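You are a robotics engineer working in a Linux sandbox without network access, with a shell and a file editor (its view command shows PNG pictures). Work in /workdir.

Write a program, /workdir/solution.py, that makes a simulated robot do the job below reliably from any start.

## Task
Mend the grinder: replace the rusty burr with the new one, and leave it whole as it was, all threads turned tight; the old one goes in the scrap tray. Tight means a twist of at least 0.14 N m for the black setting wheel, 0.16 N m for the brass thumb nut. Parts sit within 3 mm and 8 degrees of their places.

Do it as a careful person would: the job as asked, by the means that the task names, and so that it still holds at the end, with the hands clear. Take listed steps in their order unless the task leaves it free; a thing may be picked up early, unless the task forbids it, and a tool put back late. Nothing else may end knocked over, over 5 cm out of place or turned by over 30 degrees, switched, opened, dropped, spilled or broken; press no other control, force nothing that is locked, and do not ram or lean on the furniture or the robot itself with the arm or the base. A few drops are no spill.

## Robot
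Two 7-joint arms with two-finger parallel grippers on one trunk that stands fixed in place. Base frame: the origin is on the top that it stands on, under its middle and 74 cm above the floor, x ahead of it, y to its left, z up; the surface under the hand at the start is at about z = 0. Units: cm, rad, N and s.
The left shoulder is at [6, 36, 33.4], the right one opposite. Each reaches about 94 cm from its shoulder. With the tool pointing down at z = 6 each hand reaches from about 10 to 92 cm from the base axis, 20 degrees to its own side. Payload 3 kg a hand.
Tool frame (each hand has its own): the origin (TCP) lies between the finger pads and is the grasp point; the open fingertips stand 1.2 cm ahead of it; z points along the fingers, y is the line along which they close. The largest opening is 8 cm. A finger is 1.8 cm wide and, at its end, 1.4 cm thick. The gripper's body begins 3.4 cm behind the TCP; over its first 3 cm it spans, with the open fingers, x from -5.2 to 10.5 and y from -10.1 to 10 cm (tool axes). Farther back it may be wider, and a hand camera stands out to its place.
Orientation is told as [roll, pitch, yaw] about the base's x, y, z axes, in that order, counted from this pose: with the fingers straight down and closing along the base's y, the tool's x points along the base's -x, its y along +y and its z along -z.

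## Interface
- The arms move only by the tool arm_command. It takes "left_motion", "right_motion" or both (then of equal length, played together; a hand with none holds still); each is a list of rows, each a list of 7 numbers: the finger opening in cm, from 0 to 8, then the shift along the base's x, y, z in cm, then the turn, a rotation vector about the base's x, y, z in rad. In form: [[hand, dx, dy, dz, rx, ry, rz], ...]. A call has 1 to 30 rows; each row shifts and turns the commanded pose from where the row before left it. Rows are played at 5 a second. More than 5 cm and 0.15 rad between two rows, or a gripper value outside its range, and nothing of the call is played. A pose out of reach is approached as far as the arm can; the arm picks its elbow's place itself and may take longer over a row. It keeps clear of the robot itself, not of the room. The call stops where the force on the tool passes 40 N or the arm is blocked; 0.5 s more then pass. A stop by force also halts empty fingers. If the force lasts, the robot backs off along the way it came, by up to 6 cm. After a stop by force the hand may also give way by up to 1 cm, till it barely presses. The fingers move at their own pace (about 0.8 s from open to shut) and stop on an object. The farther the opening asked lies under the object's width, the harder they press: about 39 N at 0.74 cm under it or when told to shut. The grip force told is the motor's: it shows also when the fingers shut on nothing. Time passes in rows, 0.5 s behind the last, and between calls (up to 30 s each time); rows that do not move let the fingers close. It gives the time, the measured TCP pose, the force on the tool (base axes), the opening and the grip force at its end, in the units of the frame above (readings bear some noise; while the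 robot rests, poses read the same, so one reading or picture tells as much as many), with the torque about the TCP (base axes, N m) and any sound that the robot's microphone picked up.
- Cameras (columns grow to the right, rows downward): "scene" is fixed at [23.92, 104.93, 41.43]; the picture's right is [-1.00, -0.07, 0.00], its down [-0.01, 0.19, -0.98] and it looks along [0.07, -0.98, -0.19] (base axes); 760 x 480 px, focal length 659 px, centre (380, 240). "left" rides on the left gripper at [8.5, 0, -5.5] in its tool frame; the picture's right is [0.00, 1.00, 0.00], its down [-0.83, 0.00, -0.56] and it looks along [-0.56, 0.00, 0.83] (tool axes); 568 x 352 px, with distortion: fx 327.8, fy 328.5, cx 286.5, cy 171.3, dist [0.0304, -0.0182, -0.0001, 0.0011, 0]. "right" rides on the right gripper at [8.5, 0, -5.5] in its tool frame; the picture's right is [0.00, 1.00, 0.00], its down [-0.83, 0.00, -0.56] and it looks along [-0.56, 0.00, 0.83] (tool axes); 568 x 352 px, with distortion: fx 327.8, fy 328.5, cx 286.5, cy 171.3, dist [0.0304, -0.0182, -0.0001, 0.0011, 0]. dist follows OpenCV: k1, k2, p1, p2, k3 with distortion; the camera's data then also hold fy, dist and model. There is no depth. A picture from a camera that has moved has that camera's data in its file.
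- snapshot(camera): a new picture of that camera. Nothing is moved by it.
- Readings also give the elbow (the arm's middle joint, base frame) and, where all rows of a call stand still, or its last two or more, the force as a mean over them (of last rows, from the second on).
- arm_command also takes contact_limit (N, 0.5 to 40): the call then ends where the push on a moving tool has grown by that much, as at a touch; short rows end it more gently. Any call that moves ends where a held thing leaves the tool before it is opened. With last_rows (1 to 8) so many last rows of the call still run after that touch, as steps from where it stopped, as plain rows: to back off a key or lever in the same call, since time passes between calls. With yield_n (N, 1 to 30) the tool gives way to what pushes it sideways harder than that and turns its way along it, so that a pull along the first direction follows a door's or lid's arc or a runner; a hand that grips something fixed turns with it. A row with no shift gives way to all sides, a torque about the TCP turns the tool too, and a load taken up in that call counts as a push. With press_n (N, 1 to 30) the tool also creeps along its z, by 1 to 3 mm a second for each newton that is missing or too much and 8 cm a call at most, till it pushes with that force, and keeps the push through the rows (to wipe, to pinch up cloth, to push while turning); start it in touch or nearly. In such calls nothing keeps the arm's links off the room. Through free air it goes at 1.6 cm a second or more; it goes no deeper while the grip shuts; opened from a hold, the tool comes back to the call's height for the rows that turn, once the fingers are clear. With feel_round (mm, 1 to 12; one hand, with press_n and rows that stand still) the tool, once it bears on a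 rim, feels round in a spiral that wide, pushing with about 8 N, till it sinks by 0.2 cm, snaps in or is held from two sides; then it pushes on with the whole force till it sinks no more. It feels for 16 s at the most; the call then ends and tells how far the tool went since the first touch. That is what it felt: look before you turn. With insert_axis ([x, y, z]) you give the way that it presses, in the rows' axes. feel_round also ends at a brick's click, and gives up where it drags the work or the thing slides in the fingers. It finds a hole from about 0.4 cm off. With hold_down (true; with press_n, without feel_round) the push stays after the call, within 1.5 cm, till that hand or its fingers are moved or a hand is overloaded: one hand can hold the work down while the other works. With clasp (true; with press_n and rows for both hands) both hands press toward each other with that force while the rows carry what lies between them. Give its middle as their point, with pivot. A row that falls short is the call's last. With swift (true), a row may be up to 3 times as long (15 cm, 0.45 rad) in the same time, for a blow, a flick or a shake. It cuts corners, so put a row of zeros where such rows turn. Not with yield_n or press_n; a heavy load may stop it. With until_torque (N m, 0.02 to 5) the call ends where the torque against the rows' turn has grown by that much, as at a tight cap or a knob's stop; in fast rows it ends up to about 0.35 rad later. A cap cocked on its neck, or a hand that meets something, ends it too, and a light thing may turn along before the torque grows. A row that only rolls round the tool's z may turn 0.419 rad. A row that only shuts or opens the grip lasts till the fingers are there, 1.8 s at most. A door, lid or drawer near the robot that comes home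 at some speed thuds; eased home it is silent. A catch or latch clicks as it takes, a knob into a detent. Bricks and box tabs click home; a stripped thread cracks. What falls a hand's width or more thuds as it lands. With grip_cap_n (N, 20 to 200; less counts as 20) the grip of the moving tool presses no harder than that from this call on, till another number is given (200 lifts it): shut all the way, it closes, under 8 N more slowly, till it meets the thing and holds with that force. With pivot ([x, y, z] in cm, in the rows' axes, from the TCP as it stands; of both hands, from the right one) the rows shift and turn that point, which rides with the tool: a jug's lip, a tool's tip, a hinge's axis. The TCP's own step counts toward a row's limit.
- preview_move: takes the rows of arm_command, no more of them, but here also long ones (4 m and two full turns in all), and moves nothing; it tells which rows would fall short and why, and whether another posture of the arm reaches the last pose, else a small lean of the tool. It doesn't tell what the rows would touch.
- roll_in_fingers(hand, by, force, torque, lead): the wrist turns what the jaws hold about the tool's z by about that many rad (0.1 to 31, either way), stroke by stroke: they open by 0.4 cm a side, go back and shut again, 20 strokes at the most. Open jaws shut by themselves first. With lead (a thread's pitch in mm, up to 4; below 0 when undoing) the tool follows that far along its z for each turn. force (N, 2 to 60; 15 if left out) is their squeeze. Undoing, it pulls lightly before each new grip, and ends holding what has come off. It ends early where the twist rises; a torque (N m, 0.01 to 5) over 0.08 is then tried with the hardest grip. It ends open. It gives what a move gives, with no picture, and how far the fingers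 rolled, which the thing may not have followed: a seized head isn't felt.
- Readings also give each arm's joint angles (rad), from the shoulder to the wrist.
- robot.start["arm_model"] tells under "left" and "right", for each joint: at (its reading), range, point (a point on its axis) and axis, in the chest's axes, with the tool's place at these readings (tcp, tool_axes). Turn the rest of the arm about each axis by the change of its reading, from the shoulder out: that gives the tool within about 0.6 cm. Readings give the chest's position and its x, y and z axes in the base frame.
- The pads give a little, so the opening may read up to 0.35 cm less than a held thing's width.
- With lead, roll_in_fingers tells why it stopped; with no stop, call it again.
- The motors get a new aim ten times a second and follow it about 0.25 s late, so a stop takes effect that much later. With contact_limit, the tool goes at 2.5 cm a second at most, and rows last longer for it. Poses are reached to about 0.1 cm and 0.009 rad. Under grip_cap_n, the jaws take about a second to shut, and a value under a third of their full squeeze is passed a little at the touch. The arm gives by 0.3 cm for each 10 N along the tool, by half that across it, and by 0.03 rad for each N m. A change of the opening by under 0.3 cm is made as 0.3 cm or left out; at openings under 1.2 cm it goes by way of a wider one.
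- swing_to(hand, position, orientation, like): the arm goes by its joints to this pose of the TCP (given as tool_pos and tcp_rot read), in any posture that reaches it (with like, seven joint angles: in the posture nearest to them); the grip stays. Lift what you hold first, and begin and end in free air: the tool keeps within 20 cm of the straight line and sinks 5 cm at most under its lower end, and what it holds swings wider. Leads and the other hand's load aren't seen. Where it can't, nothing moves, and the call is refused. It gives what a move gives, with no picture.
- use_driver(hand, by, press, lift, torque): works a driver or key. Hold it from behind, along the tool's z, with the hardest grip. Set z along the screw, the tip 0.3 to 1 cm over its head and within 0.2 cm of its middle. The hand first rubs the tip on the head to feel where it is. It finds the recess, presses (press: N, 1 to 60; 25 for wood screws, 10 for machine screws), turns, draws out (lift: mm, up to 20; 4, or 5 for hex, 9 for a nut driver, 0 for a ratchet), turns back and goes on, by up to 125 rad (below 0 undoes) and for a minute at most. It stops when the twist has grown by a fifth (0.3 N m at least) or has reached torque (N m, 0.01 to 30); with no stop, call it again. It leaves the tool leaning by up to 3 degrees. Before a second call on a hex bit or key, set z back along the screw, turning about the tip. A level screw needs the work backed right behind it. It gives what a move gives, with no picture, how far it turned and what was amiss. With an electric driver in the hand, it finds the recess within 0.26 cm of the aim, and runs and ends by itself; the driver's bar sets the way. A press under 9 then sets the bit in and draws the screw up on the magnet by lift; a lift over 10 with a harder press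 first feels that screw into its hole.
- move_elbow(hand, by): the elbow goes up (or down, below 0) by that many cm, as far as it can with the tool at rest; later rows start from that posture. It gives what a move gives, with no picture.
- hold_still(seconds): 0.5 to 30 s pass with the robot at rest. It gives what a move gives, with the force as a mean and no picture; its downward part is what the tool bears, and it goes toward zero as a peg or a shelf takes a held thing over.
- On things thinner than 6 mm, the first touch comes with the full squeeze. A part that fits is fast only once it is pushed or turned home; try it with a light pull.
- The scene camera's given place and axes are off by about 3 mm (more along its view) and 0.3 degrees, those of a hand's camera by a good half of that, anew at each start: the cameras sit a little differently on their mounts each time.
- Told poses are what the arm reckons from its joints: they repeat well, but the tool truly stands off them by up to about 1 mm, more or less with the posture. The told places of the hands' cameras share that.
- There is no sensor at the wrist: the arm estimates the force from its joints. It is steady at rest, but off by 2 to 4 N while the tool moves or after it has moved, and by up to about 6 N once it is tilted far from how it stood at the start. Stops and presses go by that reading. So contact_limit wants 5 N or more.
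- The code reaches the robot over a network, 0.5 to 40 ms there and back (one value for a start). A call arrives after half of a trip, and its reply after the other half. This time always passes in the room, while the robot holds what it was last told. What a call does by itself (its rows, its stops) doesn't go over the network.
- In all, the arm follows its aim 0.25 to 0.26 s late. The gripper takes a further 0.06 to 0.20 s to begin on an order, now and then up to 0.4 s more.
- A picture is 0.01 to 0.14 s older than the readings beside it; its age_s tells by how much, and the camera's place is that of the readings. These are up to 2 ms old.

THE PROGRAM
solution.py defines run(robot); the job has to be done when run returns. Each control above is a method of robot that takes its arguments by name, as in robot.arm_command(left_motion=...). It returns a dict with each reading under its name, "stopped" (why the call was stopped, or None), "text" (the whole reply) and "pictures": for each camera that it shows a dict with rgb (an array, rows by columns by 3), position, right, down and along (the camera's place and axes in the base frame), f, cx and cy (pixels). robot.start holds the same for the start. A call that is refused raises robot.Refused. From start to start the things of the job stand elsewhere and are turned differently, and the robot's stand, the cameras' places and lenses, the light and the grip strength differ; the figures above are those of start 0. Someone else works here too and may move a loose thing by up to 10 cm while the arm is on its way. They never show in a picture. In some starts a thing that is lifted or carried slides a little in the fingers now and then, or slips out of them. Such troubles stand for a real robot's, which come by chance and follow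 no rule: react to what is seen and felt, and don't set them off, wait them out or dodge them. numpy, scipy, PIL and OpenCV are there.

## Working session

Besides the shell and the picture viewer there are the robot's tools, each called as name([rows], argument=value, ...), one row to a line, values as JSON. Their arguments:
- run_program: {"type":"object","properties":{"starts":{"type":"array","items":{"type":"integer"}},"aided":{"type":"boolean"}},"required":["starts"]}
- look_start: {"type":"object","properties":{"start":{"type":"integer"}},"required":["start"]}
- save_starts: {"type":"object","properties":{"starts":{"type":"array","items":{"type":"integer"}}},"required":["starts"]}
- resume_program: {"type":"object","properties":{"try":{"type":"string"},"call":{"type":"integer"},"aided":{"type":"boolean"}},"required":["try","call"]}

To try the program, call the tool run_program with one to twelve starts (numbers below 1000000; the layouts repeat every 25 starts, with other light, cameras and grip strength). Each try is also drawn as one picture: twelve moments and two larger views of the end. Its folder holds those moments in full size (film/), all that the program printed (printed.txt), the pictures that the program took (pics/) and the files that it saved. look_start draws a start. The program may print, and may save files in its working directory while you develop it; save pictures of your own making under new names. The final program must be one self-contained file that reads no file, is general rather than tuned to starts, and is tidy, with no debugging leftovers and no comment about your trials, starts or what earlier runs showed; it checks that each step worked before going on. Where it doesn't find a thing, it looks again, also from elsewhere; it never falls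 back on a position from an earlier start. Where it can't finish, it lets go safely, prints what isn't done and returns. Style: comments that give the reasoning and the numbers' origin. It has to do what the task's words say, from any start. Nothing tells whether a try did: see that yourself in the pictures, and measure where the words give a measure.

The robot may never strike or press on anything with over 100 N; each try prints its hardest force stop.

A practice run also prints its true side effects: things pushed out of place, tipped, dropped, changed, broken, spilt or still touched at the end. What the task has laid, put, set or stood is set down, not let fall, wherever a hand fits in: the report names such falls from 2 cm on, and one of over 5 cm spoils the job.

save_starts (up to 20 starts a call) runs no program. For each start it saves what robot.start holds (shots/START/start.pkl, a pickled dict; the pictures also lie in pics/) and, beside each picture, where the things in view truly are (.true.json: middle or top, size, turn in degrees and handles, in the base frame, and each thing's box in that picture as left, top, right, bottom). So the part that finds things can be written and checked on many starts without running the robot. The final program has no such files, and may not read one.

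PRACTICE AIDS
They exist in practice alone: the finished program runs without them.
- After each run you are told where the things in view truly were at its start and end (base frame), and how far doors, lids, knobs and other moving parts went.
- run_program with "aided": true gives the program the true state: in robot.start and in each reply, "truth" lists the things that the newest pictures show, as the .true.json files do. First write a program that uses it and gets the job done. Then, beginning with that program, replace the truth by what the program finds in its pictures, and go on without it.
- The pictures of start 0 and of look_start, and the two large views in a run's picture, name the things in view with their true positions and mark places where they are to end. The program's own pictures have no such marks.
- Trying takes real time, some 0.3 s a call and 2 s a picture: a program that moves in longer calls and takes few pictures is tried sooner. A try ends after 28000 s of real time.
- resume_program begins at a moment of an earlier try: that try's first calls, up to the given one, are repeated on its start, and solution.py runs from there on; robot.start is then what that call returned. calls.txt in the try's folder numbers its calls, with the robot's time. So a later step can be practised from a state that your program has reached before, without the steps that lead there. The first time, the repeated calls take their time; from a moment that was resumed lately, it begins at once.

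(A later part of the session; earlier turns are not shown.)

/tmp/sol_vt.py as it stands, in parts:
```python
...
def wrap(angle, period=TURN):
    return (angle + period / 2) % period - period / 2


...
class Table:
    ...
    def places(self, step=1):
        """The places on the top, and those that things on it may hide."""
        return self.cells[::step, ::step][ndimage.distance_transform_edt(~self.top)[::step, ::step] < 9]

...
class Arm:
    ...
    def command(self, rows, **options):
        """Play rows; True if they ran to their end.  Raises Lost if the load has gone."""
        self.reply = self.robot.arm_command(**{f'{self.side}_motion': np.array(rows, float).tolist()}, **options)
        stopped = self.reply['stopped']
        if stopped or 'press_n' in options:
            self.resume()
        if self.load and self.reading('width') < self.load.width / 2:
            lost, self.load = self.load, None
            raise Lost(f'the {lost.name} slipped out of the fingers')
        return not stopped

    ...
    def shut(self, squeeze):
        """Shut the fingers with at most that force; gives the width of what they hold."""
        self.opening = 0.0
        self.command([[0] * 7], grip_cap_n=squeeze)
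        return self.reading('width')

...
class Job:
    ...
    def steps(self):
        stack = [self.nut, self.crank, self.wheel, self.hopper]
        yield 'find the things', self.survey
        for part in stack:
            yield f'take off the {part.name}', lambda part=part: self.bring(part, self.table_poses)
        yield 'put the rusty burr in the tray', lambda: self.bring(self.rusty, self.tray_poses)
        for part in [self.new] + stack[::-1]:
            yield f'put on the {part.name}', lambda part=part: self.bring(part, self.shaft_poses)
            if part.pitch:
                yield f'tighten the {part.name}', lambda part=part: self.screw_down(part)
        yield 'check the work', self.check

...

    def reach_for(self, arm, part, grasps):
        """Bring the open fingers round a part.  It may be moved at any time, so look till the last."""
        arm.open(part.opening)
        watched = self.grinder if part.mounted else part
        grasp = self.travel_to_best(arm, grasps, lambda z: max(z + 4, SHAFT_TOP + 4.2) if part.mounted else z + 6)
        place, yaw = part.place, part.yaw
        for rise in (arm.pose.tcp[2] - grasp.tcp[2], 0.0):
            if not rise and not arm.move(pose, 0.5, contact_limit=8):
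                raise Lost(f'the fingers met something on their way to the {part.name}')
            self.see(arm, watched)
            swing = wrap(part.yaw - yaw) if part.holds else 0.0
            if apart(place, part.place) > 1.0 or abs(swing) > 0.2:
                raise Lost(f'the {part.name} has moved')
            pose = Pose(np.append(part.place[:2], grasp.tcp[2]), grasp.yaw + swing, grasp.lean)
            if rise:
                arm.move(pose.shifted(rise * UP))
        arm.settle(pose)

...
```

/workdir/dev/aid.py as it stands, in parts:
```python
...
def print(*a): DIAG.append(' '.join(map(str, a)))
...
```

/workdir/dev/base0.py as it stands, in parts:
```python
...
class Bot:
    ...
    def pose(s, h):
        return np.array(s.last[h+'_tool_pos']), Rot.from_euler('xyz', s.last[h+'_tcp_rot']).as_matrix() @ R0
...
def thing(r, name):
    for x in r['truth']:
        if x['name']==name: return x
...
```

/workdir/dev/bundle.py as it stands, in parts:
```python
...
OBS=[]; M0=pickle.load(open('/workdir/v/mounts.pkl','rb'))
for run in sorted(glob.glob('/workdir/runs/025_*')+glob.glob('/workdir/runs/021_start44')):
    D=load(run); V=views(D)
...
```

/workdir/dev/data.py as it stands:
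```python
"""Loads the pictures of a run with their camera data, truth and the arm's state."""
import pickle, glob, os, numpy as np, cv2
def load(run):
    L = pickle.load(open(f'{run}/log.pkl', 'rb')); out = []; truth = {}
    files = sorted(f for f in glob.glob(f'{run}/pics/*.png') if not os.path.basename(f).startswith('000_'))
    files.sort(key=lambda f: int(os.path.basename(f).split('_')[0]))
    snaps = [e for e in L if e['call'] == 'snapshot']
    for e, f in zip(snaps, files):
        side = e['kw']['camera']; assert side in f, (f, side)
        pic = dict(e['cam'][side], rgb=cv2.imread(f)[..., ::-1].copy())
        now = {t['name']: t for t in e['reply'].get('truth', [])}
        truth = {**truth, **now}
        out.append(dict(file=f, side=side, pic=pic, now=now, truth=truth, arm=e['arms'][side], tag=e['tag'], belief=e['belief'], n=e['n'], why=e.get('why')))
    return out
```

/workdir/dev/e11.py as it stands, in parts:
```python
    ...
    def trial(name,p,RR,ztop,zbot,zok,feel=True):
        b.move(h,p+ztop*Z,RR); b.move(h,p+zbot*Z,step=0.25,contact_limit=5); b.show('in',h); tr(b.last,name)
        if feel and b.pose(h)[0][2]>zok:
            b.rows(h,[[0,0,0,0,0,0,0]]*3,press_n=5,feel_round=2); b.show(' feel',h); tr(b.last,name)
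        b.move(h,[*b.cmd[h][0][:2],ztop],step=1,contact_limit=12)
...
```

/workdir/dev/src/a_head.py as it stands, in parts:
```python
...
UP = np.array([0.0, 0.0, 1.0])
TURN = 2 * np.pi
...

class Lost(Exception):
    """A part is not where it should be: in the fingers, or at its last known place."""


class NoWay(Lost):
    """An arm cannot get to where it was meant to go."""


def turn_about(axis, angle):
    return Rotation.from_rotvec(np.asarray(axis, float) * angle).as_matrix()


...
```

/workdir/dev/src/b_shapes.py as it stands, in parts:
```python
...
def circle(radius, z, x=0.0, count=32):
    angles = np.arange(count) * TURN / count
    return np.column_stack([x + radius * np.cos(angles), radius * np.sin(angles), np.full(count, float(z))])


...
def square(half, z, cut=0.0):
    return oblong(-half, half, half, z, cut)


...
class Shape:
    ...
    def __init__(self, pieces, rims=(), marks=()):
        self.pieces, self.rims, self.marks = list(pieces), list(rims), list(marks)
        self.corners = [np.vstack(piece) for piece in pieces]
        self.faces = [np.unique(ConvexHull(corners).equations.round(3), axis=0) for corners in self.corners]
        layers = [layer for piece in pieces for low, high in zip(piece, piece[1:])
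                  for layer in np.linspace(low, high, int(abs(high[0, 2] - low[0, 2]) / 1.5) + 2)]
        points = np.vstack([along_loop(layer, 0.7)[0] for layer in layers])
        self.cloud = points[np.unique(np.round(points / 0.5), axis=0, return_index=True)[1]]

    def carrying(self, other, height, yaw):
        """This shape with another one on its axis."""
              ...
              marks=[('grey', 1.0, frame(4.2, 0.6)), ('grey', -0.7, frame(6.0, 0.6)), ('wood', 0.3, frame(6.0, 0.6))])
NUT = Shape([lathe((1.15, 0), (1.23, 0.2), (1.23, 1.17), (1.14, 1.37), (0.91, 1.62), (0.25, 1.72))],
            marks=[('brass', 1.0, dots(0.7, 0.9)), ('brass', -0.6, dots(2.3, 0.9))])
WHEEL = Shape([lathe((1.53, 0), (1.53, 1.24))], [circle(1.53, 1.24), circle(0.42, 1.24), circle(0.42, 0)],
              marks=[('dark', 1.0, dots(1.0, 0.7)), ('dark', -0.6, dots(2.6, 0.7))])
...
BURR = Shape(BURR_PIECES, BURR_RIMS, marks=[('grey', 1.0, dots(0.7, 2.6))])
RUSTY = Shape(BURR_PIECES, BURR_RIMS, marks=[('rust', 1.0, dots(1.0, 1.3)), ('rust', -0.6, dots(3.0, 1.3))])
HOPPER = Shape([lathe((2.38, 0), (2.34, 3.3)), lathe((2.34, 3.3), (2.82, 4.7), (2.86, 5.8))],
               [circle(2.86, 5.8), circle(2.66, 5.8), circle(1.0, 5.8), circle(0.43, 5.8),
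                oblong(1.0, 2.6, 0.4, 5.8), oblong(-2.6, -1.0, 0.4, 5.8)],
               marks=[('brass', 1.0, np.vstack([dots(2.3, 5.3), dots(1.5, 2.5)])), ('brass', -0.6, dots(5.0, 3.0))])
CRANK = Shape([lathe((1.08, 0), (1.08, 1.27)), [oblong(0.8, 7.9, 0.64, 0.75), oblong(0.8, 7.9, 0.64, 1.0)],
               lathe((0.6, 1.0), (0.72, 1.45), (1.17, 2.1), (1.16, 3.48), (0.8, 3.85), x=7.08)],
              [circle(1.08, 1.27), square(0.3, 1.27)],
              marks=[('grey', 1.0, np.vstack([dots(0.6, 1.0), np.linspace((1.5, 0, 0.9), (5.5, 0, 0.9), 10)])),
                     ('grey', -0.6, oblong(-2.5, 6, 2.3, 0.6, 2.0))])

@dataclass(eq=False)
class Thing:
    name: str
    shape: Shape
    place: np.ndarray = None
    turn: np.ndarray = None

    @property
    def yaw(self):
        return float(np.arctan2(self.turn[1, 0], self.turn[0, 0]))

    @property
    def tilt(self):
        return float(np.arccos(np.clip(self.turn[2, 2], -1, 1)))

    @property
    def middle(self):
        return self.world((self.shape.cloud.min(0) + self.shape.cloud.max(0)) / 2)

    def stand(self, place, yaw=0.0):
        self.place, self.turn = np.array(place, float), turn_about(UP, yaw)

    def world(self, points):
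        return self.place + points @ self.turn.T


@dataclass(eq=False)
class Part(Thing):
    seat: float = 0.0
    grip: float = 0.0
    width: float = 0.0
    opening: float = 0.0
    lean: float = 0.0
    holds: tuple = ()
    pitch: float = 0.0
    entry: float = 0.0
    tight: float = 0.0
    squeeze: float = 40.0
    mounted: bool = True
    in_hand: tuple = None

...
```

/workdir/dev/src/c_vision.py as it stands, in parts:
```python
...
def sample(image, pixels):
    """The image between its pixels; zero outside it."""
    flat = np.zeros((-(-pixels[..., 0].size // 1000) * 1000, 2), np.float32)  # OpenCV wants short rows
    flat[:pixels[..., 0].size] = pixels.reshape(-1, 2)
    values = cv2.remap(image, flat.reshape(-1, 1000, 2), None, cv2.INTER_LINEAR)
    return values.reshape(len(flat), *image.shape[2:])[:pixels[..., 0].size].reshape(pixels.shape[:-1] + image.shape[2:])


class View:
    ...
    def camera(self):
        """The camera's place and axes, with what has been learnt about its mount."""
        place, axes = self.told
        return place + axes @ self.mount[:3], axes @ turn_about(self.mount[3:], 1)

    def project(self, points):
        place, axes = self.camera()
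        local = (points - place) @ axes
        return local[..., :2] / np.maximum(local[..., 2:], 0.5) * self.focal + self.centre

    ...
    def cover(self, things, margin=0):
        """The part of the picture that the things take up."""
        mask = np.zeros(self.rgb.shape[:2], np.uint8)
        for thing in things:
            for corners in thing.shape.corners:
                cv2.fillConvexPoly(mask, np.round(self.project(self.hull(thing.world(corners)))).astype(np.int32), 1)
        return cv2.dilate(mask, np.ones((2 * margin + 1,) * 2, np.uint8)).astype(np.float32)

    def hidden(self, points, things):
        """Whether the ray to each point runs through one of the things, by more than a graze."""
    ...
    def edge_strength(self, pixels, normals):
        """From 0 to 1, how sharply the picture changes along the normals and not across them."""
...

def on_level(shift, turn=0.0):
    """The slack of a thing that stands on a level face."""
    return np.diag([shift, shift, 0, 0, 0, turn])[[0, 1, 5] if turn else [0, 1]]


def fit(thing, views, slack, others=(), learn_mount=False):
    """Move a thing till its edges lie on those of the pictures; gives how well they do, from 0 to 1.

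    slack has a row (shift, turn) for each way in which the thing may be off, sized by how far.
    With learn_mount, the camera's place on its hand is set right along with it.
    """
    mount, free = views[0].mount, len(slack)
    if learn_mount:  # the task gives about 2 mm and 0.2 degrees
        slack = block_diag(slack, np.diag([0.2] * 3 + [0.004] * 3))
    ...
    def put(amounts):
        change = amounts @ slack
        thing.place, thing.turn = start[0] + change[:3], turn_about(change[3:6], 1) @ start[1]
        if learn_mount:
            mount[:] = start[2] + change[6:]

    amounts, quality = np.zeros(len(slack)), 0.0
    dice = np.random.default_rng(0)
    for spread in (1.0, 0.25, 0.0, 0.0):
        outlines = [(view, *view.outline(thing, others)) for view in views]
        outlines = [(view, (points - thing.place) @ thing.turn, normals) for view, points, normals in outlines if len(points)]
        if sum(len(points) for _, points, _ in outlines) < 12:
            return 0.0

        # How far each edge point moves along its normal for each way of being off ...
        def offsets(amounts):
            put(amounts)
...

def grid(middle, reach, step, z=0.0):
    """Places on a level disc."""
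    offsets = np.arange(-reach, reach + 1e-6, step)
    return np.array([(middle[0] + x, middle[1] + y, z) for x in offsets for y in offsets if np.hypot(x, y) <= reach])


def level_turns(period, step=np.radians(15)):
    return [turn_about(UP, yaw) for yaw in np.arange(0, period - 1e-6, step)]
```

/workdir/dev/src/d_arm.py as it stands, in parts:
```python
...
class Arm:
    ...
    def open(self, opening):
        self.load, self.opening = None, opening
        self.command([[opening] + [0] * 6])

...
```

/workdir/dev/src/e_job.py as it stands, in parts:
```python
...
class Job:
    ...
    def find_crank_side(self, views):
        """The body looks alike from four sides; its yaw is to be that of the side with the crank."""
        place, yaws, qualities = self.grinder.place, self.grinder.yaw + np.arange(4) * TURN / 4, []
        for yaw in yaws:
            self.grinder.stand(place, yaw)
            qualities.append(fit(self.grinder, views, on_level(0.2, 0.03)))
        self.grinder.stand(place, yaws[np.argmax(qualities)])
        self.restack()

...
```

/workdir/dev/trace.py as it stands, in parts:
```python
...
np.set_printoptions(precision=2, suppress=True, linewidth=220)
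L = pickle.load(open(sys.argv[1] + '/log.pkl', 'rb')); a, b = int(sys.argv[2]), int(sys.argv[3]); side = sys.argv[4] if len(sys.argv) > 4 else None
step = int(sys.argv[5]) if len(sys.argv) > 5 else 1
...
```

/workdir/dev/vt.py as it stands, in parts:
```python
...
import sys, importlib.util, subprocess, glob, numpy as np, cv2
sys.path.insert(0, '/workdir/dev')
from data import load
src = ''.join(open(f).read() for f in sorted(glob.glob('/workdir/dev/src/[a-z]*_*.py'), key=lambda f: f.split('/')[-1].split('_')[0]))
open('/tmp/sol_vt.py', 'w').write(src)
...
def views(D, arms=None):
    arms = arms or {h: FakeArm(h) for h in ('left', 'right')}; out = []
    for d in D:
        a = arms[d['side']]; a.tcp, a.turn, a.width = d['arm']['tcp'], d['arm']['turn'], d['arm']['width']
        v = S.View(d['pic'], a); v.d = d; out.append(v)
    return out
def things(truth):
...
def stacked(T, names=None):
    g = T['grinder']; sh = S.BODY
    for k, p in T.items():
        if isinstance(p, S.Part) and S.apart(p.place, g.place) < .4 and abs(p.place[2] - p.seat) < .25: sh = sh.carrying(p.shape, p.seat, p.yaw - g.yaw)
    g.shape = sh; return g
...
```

```bash
cd /workdir; cp -r dev/src /tmp/src_before_vision; python3 - <<'E'
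import re
def sub(f,a,b,n=1):
    s=open(f).read(); assert s.count(a)>=1,(f,a); open(f,'w').write(s.replace(a,b) if n==0 else s.replace(a,b,n))
def between(f,a,b,new):
    s=open(f).read(); i=s.index(a); j=s.index(b,i) if b else len(s); open(f,'w').write(s[:i]+new+s[j:])
A,B,C,D,E=['dev/src/'+n for n in ('a_head.py','b_shapes.py','c_vision.py','d_arm.py','e_job.py')]
between(A,'class Lost','class NoWay','''class Lost(Exception):
    """A step has failed and is to be tried afresh, after a search for the thing, if one is named."""

    def __init__(self, message, thing=None):
        super().__init__(message)
        self.thing = thing


''')
sub(B,"""        self.cloud = points[np.unique(np.round(points / 0.5), axis=0, return_index=True)[1]]
""","""        self.cloud = points[np.unique(np.round(points / 0.5), axis=0, return_index=True)[1]]
        self.extremes = np.vstack(self.corners)
""")
sub(B,"(0.25, 1.72))],\n","(0.25, 1.72))],\n            [circle(1.15, 0), circle(0.3, 0)],\n")
sub(B,"circle(0.43, 5.8),\n","circle(0.43, 5.8), circle(2.38, 0),\n")
sub(B,"[circle(1.08, 1.27), square(0.3, 1.27)]","[circle(1.08, 1.27), square(0.3, 1.27), circle(1.08, 0)]")
between(B,"    @property\n    def middle(self):","    def stand(",'')
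between(B,"@dataclass(eq=False)\nclass Part",None,'''@dataclass(eq=False)
class Part(Thing):
    seat: float = 0.0  # the height of its foot on the grinder
    grip: float = 0.0  # the TCP's height over its foot: the fingertips stay just off what it stands on
    width: float = 0.0  # between the shut fingers
    opening: float = 0.0  # of the fingers on their way round it
    lean: float = 0.0  # of the hand that takes it off the shaft or puts it on
    holds: tuple = ()  # its yaws as seen from the hand, if it is not round
    rests: tuple = ()  # the turns in which it can lie on the table, upright first
    handles: tuple = ()  # points in round pieces, by which it is gripped when it has fallen over
    pitch: float = 0.0  # of its thread
    entry: float = 0.0  # how far over its seat the thread begins
    tight: float = 0.0  # the twist that the task asks for
    squeeze: float = 40.0  # while it is screwed on
    mounted: bool = True
    rise: float = 0.0  # how far over its seat it now sits
    in_hand: tuple = None

    @property
    def fallen(self):
        return self.tilt > 0.25

    def lay(self, point, spot, turn):
        """Rest the part in that turn on the level of a spot, with a point of it over the spot."""
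        self.place, self.turn = spot - np.append(turn[:2] @ point, (self.shape.extremes @ turn[2]).min()), turn

    def hold(self, tool):
        """Note where the part sits in the axes of a tool that grips it as it stands."""
        self.in_hand = (self.place - tool.tcp) @ tool.turn, tool.turn.T @ self.turn

    def follow(self, tool):
        self.place, self.turn = tool.tcp + tool.turn @ self.in_hand[0], tool.turn @ self.in_hand[1]

    def depth(self, ups):
        """How far the held part reaches under the TCP, given the way up in the tool's axes."""
        return -((self.in_hand[0] + self.shape.extremes @ self.in_hand[1].T) @ ups.T).min(0)

    def upright_lean(self):
        """The lean of the hand at which the held part stands upright."""
        x, _, z = self.in_hand[1][:, 2]
        return float(np.arctan2(x, -z))


def make_parts():
    tipped = lambda *degrees: tuple(turn_about([0, 1, 0], np.radians(angle)) for angle in degrees)
    on_axis = lambda *heights: tuple(z * UP for z in heights)
    behind = np.radians([0, 8, -8, 15, -15])
    burr = dict(seat=7.7, width=3.3, opening=5.0, lean=np.radians(44), rests=tipped(0, 90, 120, 180), handles=on_axis(0.8))
    return (Part('thumb nut', NUT, seat=15.6, grip=1.3, width=2.42, opening=4.4, rests=tipped(0, 90, 180),
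                 handles=on_axis(0.75), pitch=0.08, entry=0.5, tight=0.16),
            Part('crank', CRANK, seat=14.3, grip=1.35, width=2.05, opening=4.0, holds=(*behind, *(np.pi + behind[::-1])),
                 rests=tipped(2) + tuple(turn_about([1, 0, 0], side * np.pi / 2) for side in (-1, 1)),
                 handles=(np.array([7.08, 0, 2.8]),)),
            Part('setting wheel', WHEEL, seat=13.0, grip=1.35, width=3.08, opening=5.0, rests=tipped(0, 90),
                 handles=on_axis(0.62), pitch=0.125, entry=0.52, tight=0.14, squeeze=30.0),
            Part('hopper', HOPPER, seat=7.1, grip=6.5, width=5.7, opening=7.7, holds=tuple(np.arange(36) * TURN / 36),
                 rests=tipped(0, 83, 180), handles=on_axis(5.2, 1.2)),
            Part('rusty burr', RUSTY, grip=1.75, **burr),
            Part('new burr', BURR, grip=1.8, mounted=False, **burr))


''')
sub(C,"def fit(thing, views, slack, others=(), learn_mount=False):","def fit(thing, views, slack, others=(), learn_mount=False, rough=False):")
sub(C,"for spread in (1.0, 0.25, 0.0, 0.0):","for spread in (1.0,) if rough else (1.0, 0.25, 0.0, 0.0):")
between(C,"def on_level(","def fit(",'''def slack_of(shift, turn=0.0, lift=0.0, tilt=0.0):
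    """The slack of a thing that stands on a more or less level face."""
    sizes = np.array([shift, shift, lift, tilt, tilt, turn])
    return np.diag(sizes)[sizes > 0]


''')
sub(C,"on_level(","slack_of(",0); sub(E,"on_level(","slack_of(",0)
sub(C,"def grid(middle",'''def lump_scores(views, places, radius, others):
    """How fully edges enclose each place at about that radius, from 0 to 1; where they do, something lies."""
    ways = circle(1, 0, count=12)[:, None, :2]
    found = seen = 0.0
    for view in views:
        eye, axes = view.camera()
        middles = view.project(places)
        glare = cv2.dilate(cv2.erode(view.colours['glare'], np.ones((9, 9))), np.ones((35, 35)))
        weights = sample(view.clear * (1 - glare), middles)
        shown = np.flatnonzero(weights)
        weights[shown] *= ~view.hidden(places[shown], others)
        radii = radius * view.focal[0] / np.maximum((places - eye) @ axes[:, 2], 5)
        pixels = middles[:, None, None] + ways * np.multiply.outer(radii, np.linspace(0.7, 1.4, 10))[:, None, :, None]
        strengths = view.edge_strength(pixels, ways).max(2)
        found = found + weights * np.sort(strengths, axis=1)[:, :8].mean(1)  # a straight edge fills only the best third
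        seen = seen + weights
    return found / (seen + 0.1)


def colour_share(thing, views, others=()):
    """How much of what a thing covers in the pictures has its colour."""
    masks = [view.cover([thing]) * view.clear for view in views]
    found = sum((mask * view.colours[thing.shape.marks[0][0]]).sum() for mask, view in zip(masks, views))
    return found / (sum(mask.sum() for mask in masks) + 1)


def recognise(part, views, spot, others):
    """Lay a part about a spot in the way that suits the pictures best; gives how well its edges do."""
    middle = (part.shape.corners[0].min(0) + part.shape.corners[-1].max(0)) / 2
    points = [middle] if len(part.shape.corners) < 3 else [0.6 * UP, *part.handles]  # the crank's hub or its knob
    slack = slack_of(0.25 * part.width + 0.4, 0.25)
    trials = []
    for rest in part.rests:
        poses = []
        for turn in level_turns(TURN, TURN / 16) if part.holds or abs(rest[2, 2]) < 0.9 else [np.eye(3)]:
            for point in points:
                part.lay(point, spot, turn @ rest)
                poses.append((fit(part, views, slack, others, rough=True), part.place, part.turn))
        for _, part.place, part.turn in sorted(poses, key=lambda pose: -pose[0])[:2]:
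            trials.append((fit(part, views, slack_of(0.3, 0.15, 0.05), others), part.place, part.turn))
    quality, part.place, part.turn = max(trials, key=lambda trial: trial[0])
    return quality


def grid(middle''')
E
python3 - <<'E'
import json,glob
out=[]
for n in range(25):
    T={}
    for f in glob.glob(f'/workdir/shots/{n}/pics/*.true.json'):
        for t in json.load(open(f))['things']: T[t['name']]=t
    out.append(tuple(round((T[k]['yaw']-T['grinder body']['yaw']+180)%360-180) if k in T else None for k in ('brass hopper','crank','black setting wheel','brass thumb nut')))
print(out)
E
```

```text
[(0, 0, 0, 0), (0, 0, 0, 0), (0, 0, 0, 0), (0, 0, 0, 0), (0, 0, 0, 0), (0, 0, 0, 0), (0, 0, 0, 0), (0, 0, 0, 0), (0, 0, 0, 0), (0, 0, 0, 0), (0, 0, 0, 0), (0, 0, 0, 0), (0, 0, 0, 0), (0, 0, 0, 0), (0, 0, 0, 0), (0, 0, 0, 0), (0, 0, 0, 0), (0, 0, 0, 0), (0, 0, 0, 0), (0, 0, 0, 0), (0, 0, 0, 0), (0, 0, 0, 0), (0, 0, 0, 0), (0, 0, 0, 0), (0, 0, 0, 0)]
```

```bash
cd /workdir; cat > dev/t_line.py <<'E'
import sys; sys.path.insert(0,'/workdir/dev')
from vt import *
import pickle
from types import SimpleNamespace as NS
R={}
for run in sorted(glob.glob('/workdir/runs/025_*'))[int(sys.argv[1])::2]:
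    D=load(run); V=views(D); L=pickle.load(open(run+'/log.pkl','rb'))
    cal=[v for v in V[4:9] if v.d['tag']=='find the things']
    T=things(cal[-1].d['truth']); g=stacked(T); g.stand(g.place+[.4,-.3,0],g.yaw+.03)
    for k in range(2): q=S.fit(g,cal,S.slack_of(1.0/(1+3*k),.1),learn_mount=True)
    R.setdefault('cal',[]).append([q,*cal[0].mount*[1,1,1,57,57,57]])
    for i,d in enumerate(D):
        if d['why'][-3]!='line_up' or D[i-1]['why'][-3]!='reach_for': continue
        n=d['arm']['load']; side=d['side']; T=things(D[i-1]['truth']); p=T[n]
        if p.place[2]>1: continue
        p.lay(np.zeros(3),np.append(p.place[:2]+[.3,.2],.6*(p.place[2]>.3)),S.turn_about(S.UP,p.yaw)@p.rests[0])
        turn=.15*bool(p.holds)
        q0=S.fit(p,[V[i-2]],S.slack_of(1,turn)); st=p.place,p.turn
        shut=next(e for e in L if e['n']>D[i-1]['n'] and e['call']=='arm_command' and 'grip_cap_n' in e['kw']); shut=L[L.index(shut)+1]['arms'][side]; tool=NS(**shut)
        T2=things(d['truth']); rel=T2[n].place-T2['grinder'].place; tool2=NS(**d['arm']); ax=tool2.turn[:2,1]; ax=np.array([[ax[1],-ax[0]],ax])
        G=[]
        for tilt in (0,.006):
            g=stacked(things(d['truth'])); g.stand(g.place+[.1,.1,0],g.yaw); p.place,p.turn=T2[n].place,T2[n].turn
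            qg=S.fit(g,[V[i]],S.slack_of(.5,.05),[p])
            if tilt: qg=S.fit(g,[V[i]],S.slack_of(.1,.02,.05,tilt),[p])
            G.append(g.world(16*S.UP))
        row=[q0,qg]
        for vs,lift in (([V[i-1]],0),([V[i-2],V[i-1]],.08)):
            p.place,p.turn=st; q1=S.fit(p,vs,S.slack_of(.3,turn/2,lift)); p.hold(tool); dy=p.in_hand[0][1]; p.in_hand[0][1]=0; p.follow(tool2); a=p.place.copy()
            q2=S.fit(p,[V[i]],np.array([[*(.5*tool2.turn[:,0]),0,0,0],[*(.05*tool2.turn[:,1]),0,0,0]]))
            row+=[(ax@(a-G[0]-rel)[:2])[0],(ax@(p.place-G[0]-rel)[:2])[0]]
        row+=[*(ax@(p.place-G[1]-rel)[:2]),(ax@(p.place-G[0]-rel)[:2])[1],dy,q1,q2,np.degrees(S.wrap(p.yaw-g.yaw-T2[n].yaw+T2['grinder'].yaw))*bool(p.holds)]
        R.setdefault(n,[]).append(row)
pickle.dump(R,open(f'/tmp/R{sys.argv[1]}.pkl','wb'))
E
cat > /tmp/show.py <<'E'
import pickle,numpy as np
np.set_printoptions(precision=2,suppress=True,linewidth=200,floatmode='fixed',sign=' ')
A,B=[pickle.load(open(f'/tmp/R{k}.pkl','rb')) for k in (0,1)]
for k in A:
    X=np.array(A[k]+B.get(k,[])); print(k,len(X)); print(' med',np.median(X,0)); print(' min',X.min(0)); print(' max',X.max(0))
E
export OMP_NUM_THREADS=1; time (python3 dev/t_line.py 0 & python3 dev/t_line.py 1; wait); echo "q_above q_grinder | x1 x1refit x2 x2refit | x,y tiltfit | y | dy q1 q2 yawerr"; python3 /tmp/show.py
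```

```text
q_above q_grinder | x1 x1refit x2 x2refit | x,y tiltfit | y | dy q1 q2 yawerr
cal 12
 med [ 0.66  0.04  0.03  0.13 -0.02  0.05  0.04]
 min [ 0.63 -0.17 -0.09 -0.26 -0.24 -0.02 -0.04]
 max [ 0.67  0.16  0.21  0.30  0.21  0.27  0.15]
new burr 11
 med [ 0.49  0.77  0.03  0.02  0.05  0.04  0.04  0.02  0.02  0.06  0.59  0.68  0.00]
 min [ 0.42  0.70 -0.53 -0.48 -0.53 -0.47 -0.47 -0.19 -0.19 -0.18  0.50  0.21  0.00]
 max [ 0.65  0.78  0.13  0.16  0.10  0.15  0.13  0.08  0.09  0.24  0.67  0.76  0.00]
hopper 7
 med [ 0.62  0.70 -0.04 -0.02 -0.11 -0.11 -0.09  0.00  0.02 -0.05  0.63  0.63  0.15]
 min [ 0.62  0.69 -0.19 -0.12 -0.31 -0.25 -0.25 -0.08 -0.07 -0.12  0.61  0.54 -0.60]
 max [ 0.64  0.76  0.06  0.09 -0.03 -0.02 -0.01  0.06  0.09  0.05  0.66  0.67  5.28]
setting wheel 7
 med [ 0.72  0.69  0.03  0.01  0.08  0.06  0.11  0.05  0.05  0.01  0.70  0.72  0.00]
 min [ 0.66  0.62 -0.10 -0.09 -0.03 -0.01  0.02 -0.00  0.00 -0.06  0.64  0.55  0.00]
 max [ 0.74  0.71  0.14  0.10  0.16  0.23  0.29  0.09  0.11  0.13  0.72  0.78  0.00]
crank 8
 med [ 0.64  0.65 -0.20 -0.21 -0.20 -0.22 -0.22 -0.01 -0.01 -0.01  0.63  0.68 -0.04]
 min [ 0.60  0.61 -0.34 -0.25 -0.32 -0.28 -0.29 -0.12 -0.12 -0.13  0.57  0.63 -0.36]
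 max [ 0.72  0.68 -0.15 -0.12 -0.16 -0.12 -0.08  0.06  0.06  0.14  0.68  0.75  1.35]
thumb nut 7
 med [ 0.61  0.57  0.00  0.04 -0.01  0.02  0.06  0.04  0.03  0.01  0.63  0.77  0.00]
 min [ 0.55  0.55 -0.02 -0.02 -0.04 -0.04  0.01 -0.03 -0.03 -0.08  0.53  0.70 -0.00]
 max [ 0.65  0.62  0.05  0.10  0.09  0.10  0.12  0.06  0.06  0.04  0.66  0.79 -0.00]
real	0m49.113s
user	1m18.184s
sys	0m7.034s
```

```bash
cd /workdir; python3 - <<'E'
s=open('dev/t_line.py').read()
a=s.index("        row=[q0,qg]"); b=s.index("        R.setdefault(n,[])")
s=s[:a]+'''        home=next((e for e in L if e['n']>d['n'] and e['why'][-3:-1]==['put_on_shaft','open']),None)
        if not home or any(e['n']>d['n'] and e['n']<home['n'] and 'recover' in e['why'] for e in L): continue
        end=NS(**home['arms'][side]); felt=sum('feel_round' in e['kw'] for e in L if d['n']<e['n']<home['n'])
        row=[felt]
        p.place,p.turn=st; q1=S.fit(p,[V[i-1]],S.slack_of(.3,turn/2)); p.hold(tool); p.in_hand[0][1]=0
        p.follow(end); row+=[*(ax@(p.place-G[0])[:2]),p.place[2]-p.seat-p.entry]
        p.follow(tool2); q2=S.fit(p,[V[i]],np.array([[*(.5*tool2.turn[:,0]),0,0,0],[*(.05*tool2.turn[:,1]),0,0,0]])); p.hold(tool2)
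        p.follow(end); row+=[*(ax@(p.place-G[0])[:2]),*(ax@(p.place-G[1])[:2]),*(ax@(end.tcp-tool2.tcp)[:2]),q2]
'''+s[b:]
open('dev/t_home.py','w').write(s)
E
export OMP_NUM_THREADS=1; python3 dev/t_home.py 0 & python3 dev/t_home.py 1; wait; echo "felt | x y z (table fit) | x y refit | x y tiltfit | moved since look | q"; python3 - <<'E'
import pickle,numpy as np
np.set_printoptions(precision=2,suppress=True,linewidth=200,floatmode='fixed',sign=' ')
A,B=[pickle.load(open(f'/tmp/R{k}.pkl','rb')) for k in (0,1)]
for k in list(A)[1:]:
    X=np.array(A[k]+B.get(k,[])); print(k); print(X if k in('crank','setting wheel') else np.array([X.mean(0),X.std(0)]))
E
```

```text
felt | x y z (table fit) | x y refit | x y tiltfit | moved since look | q
new burr
[[ 0.00  0.03 -0.02  0.00  0.02  0.01  0.02  0.01  0.04  0.00  0.69]
 [ 0.00  0.05  0.09  0.02  0.07  0.03  0.07  0.03  0.08  0.06  0.05]]
hopper
[[ 0.00 -0.05  0.06  0.02 -0.03  0.03 -0.01  0.03  0.02 -0.02  0.61]
 [ 0.00  0.06  0.04  0.04  0.03  0.03  0.03  0.03  0.09  0.08  0.04]]
setting wheel
[[ 0.00  0.16  0.06 -0.04  0.09  0.02  0.07  0.02  0.12  0.02  0.56]
 [ 0.00 -0.07  0.04  0.02 -0.05 -0.02  0.02 -0.01 -0.06 -0.04  0.67]
 [ 1.00  0.01  0.04  0.03 -0.03  0.00  0.03 -0.02  0.02  0.03  0.69]
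 [ 0.00 -0.05  0.03  0.06 -0.08  0.00 -0.07  0.01 -0.05 -0.12  0.70]
 [ 0.00 -0.03  0.01  0.04 -0.06  0.00 -0.03 -0.00  0.03 -0.00  0.66]
 [ 1.00 -0.02  0.01  0.02  0.06  0.04  0.11  0.02 -0.04  0.07  0.67]
 [ 0.00 -0.04  0.04  0.02  0.05  0.03  0.15  0.01 -0.11  0.04  0.76]]
crank
[[ 1.00 -0.05 -0.00 -0.00 -0.04  0.01 -0.07  0.04  0.27 -0.05  0.63]
 [ 1.00 -0.13  0.03  0.02 -0.08 -0.00 -0.05  0.00  0.25  0.09  0.72]
 [ 0.00 -0.16 -0.02  0.03 -0.14 -0.05 -0.15 -0.04  0.13 -0.08  0.66]
 [ 1.00 -0.20 -0.08  0.03 -0.09  0.04 -0.11  0.04  0.21  0.14  0.64]
 [ 1.00 -0.07  0.03  0.02 -0.02  0.04  0.02  0.04  0.05  0.17  0.70]
 [ 0.00 -0.16 -0.00  0.05 -0.14 -0.02 -0.12 -0.01  0.07  0.11  0.74]
 [ 0.00 -0.07 -0.09  0.11 -0.13 -0.03 -0.11 -0.04  0.15  0.08  0.69]]
thumb nut
[[ 0.00  0.01  0.02  0.02  0.03  0.02  0.07  0.02 -0.05  0.04  0.77]
 [ 0.00  0.03  0.05  0.09  0.03  0.04  0.04  0.03  0.11  0.06  0.03]]
```

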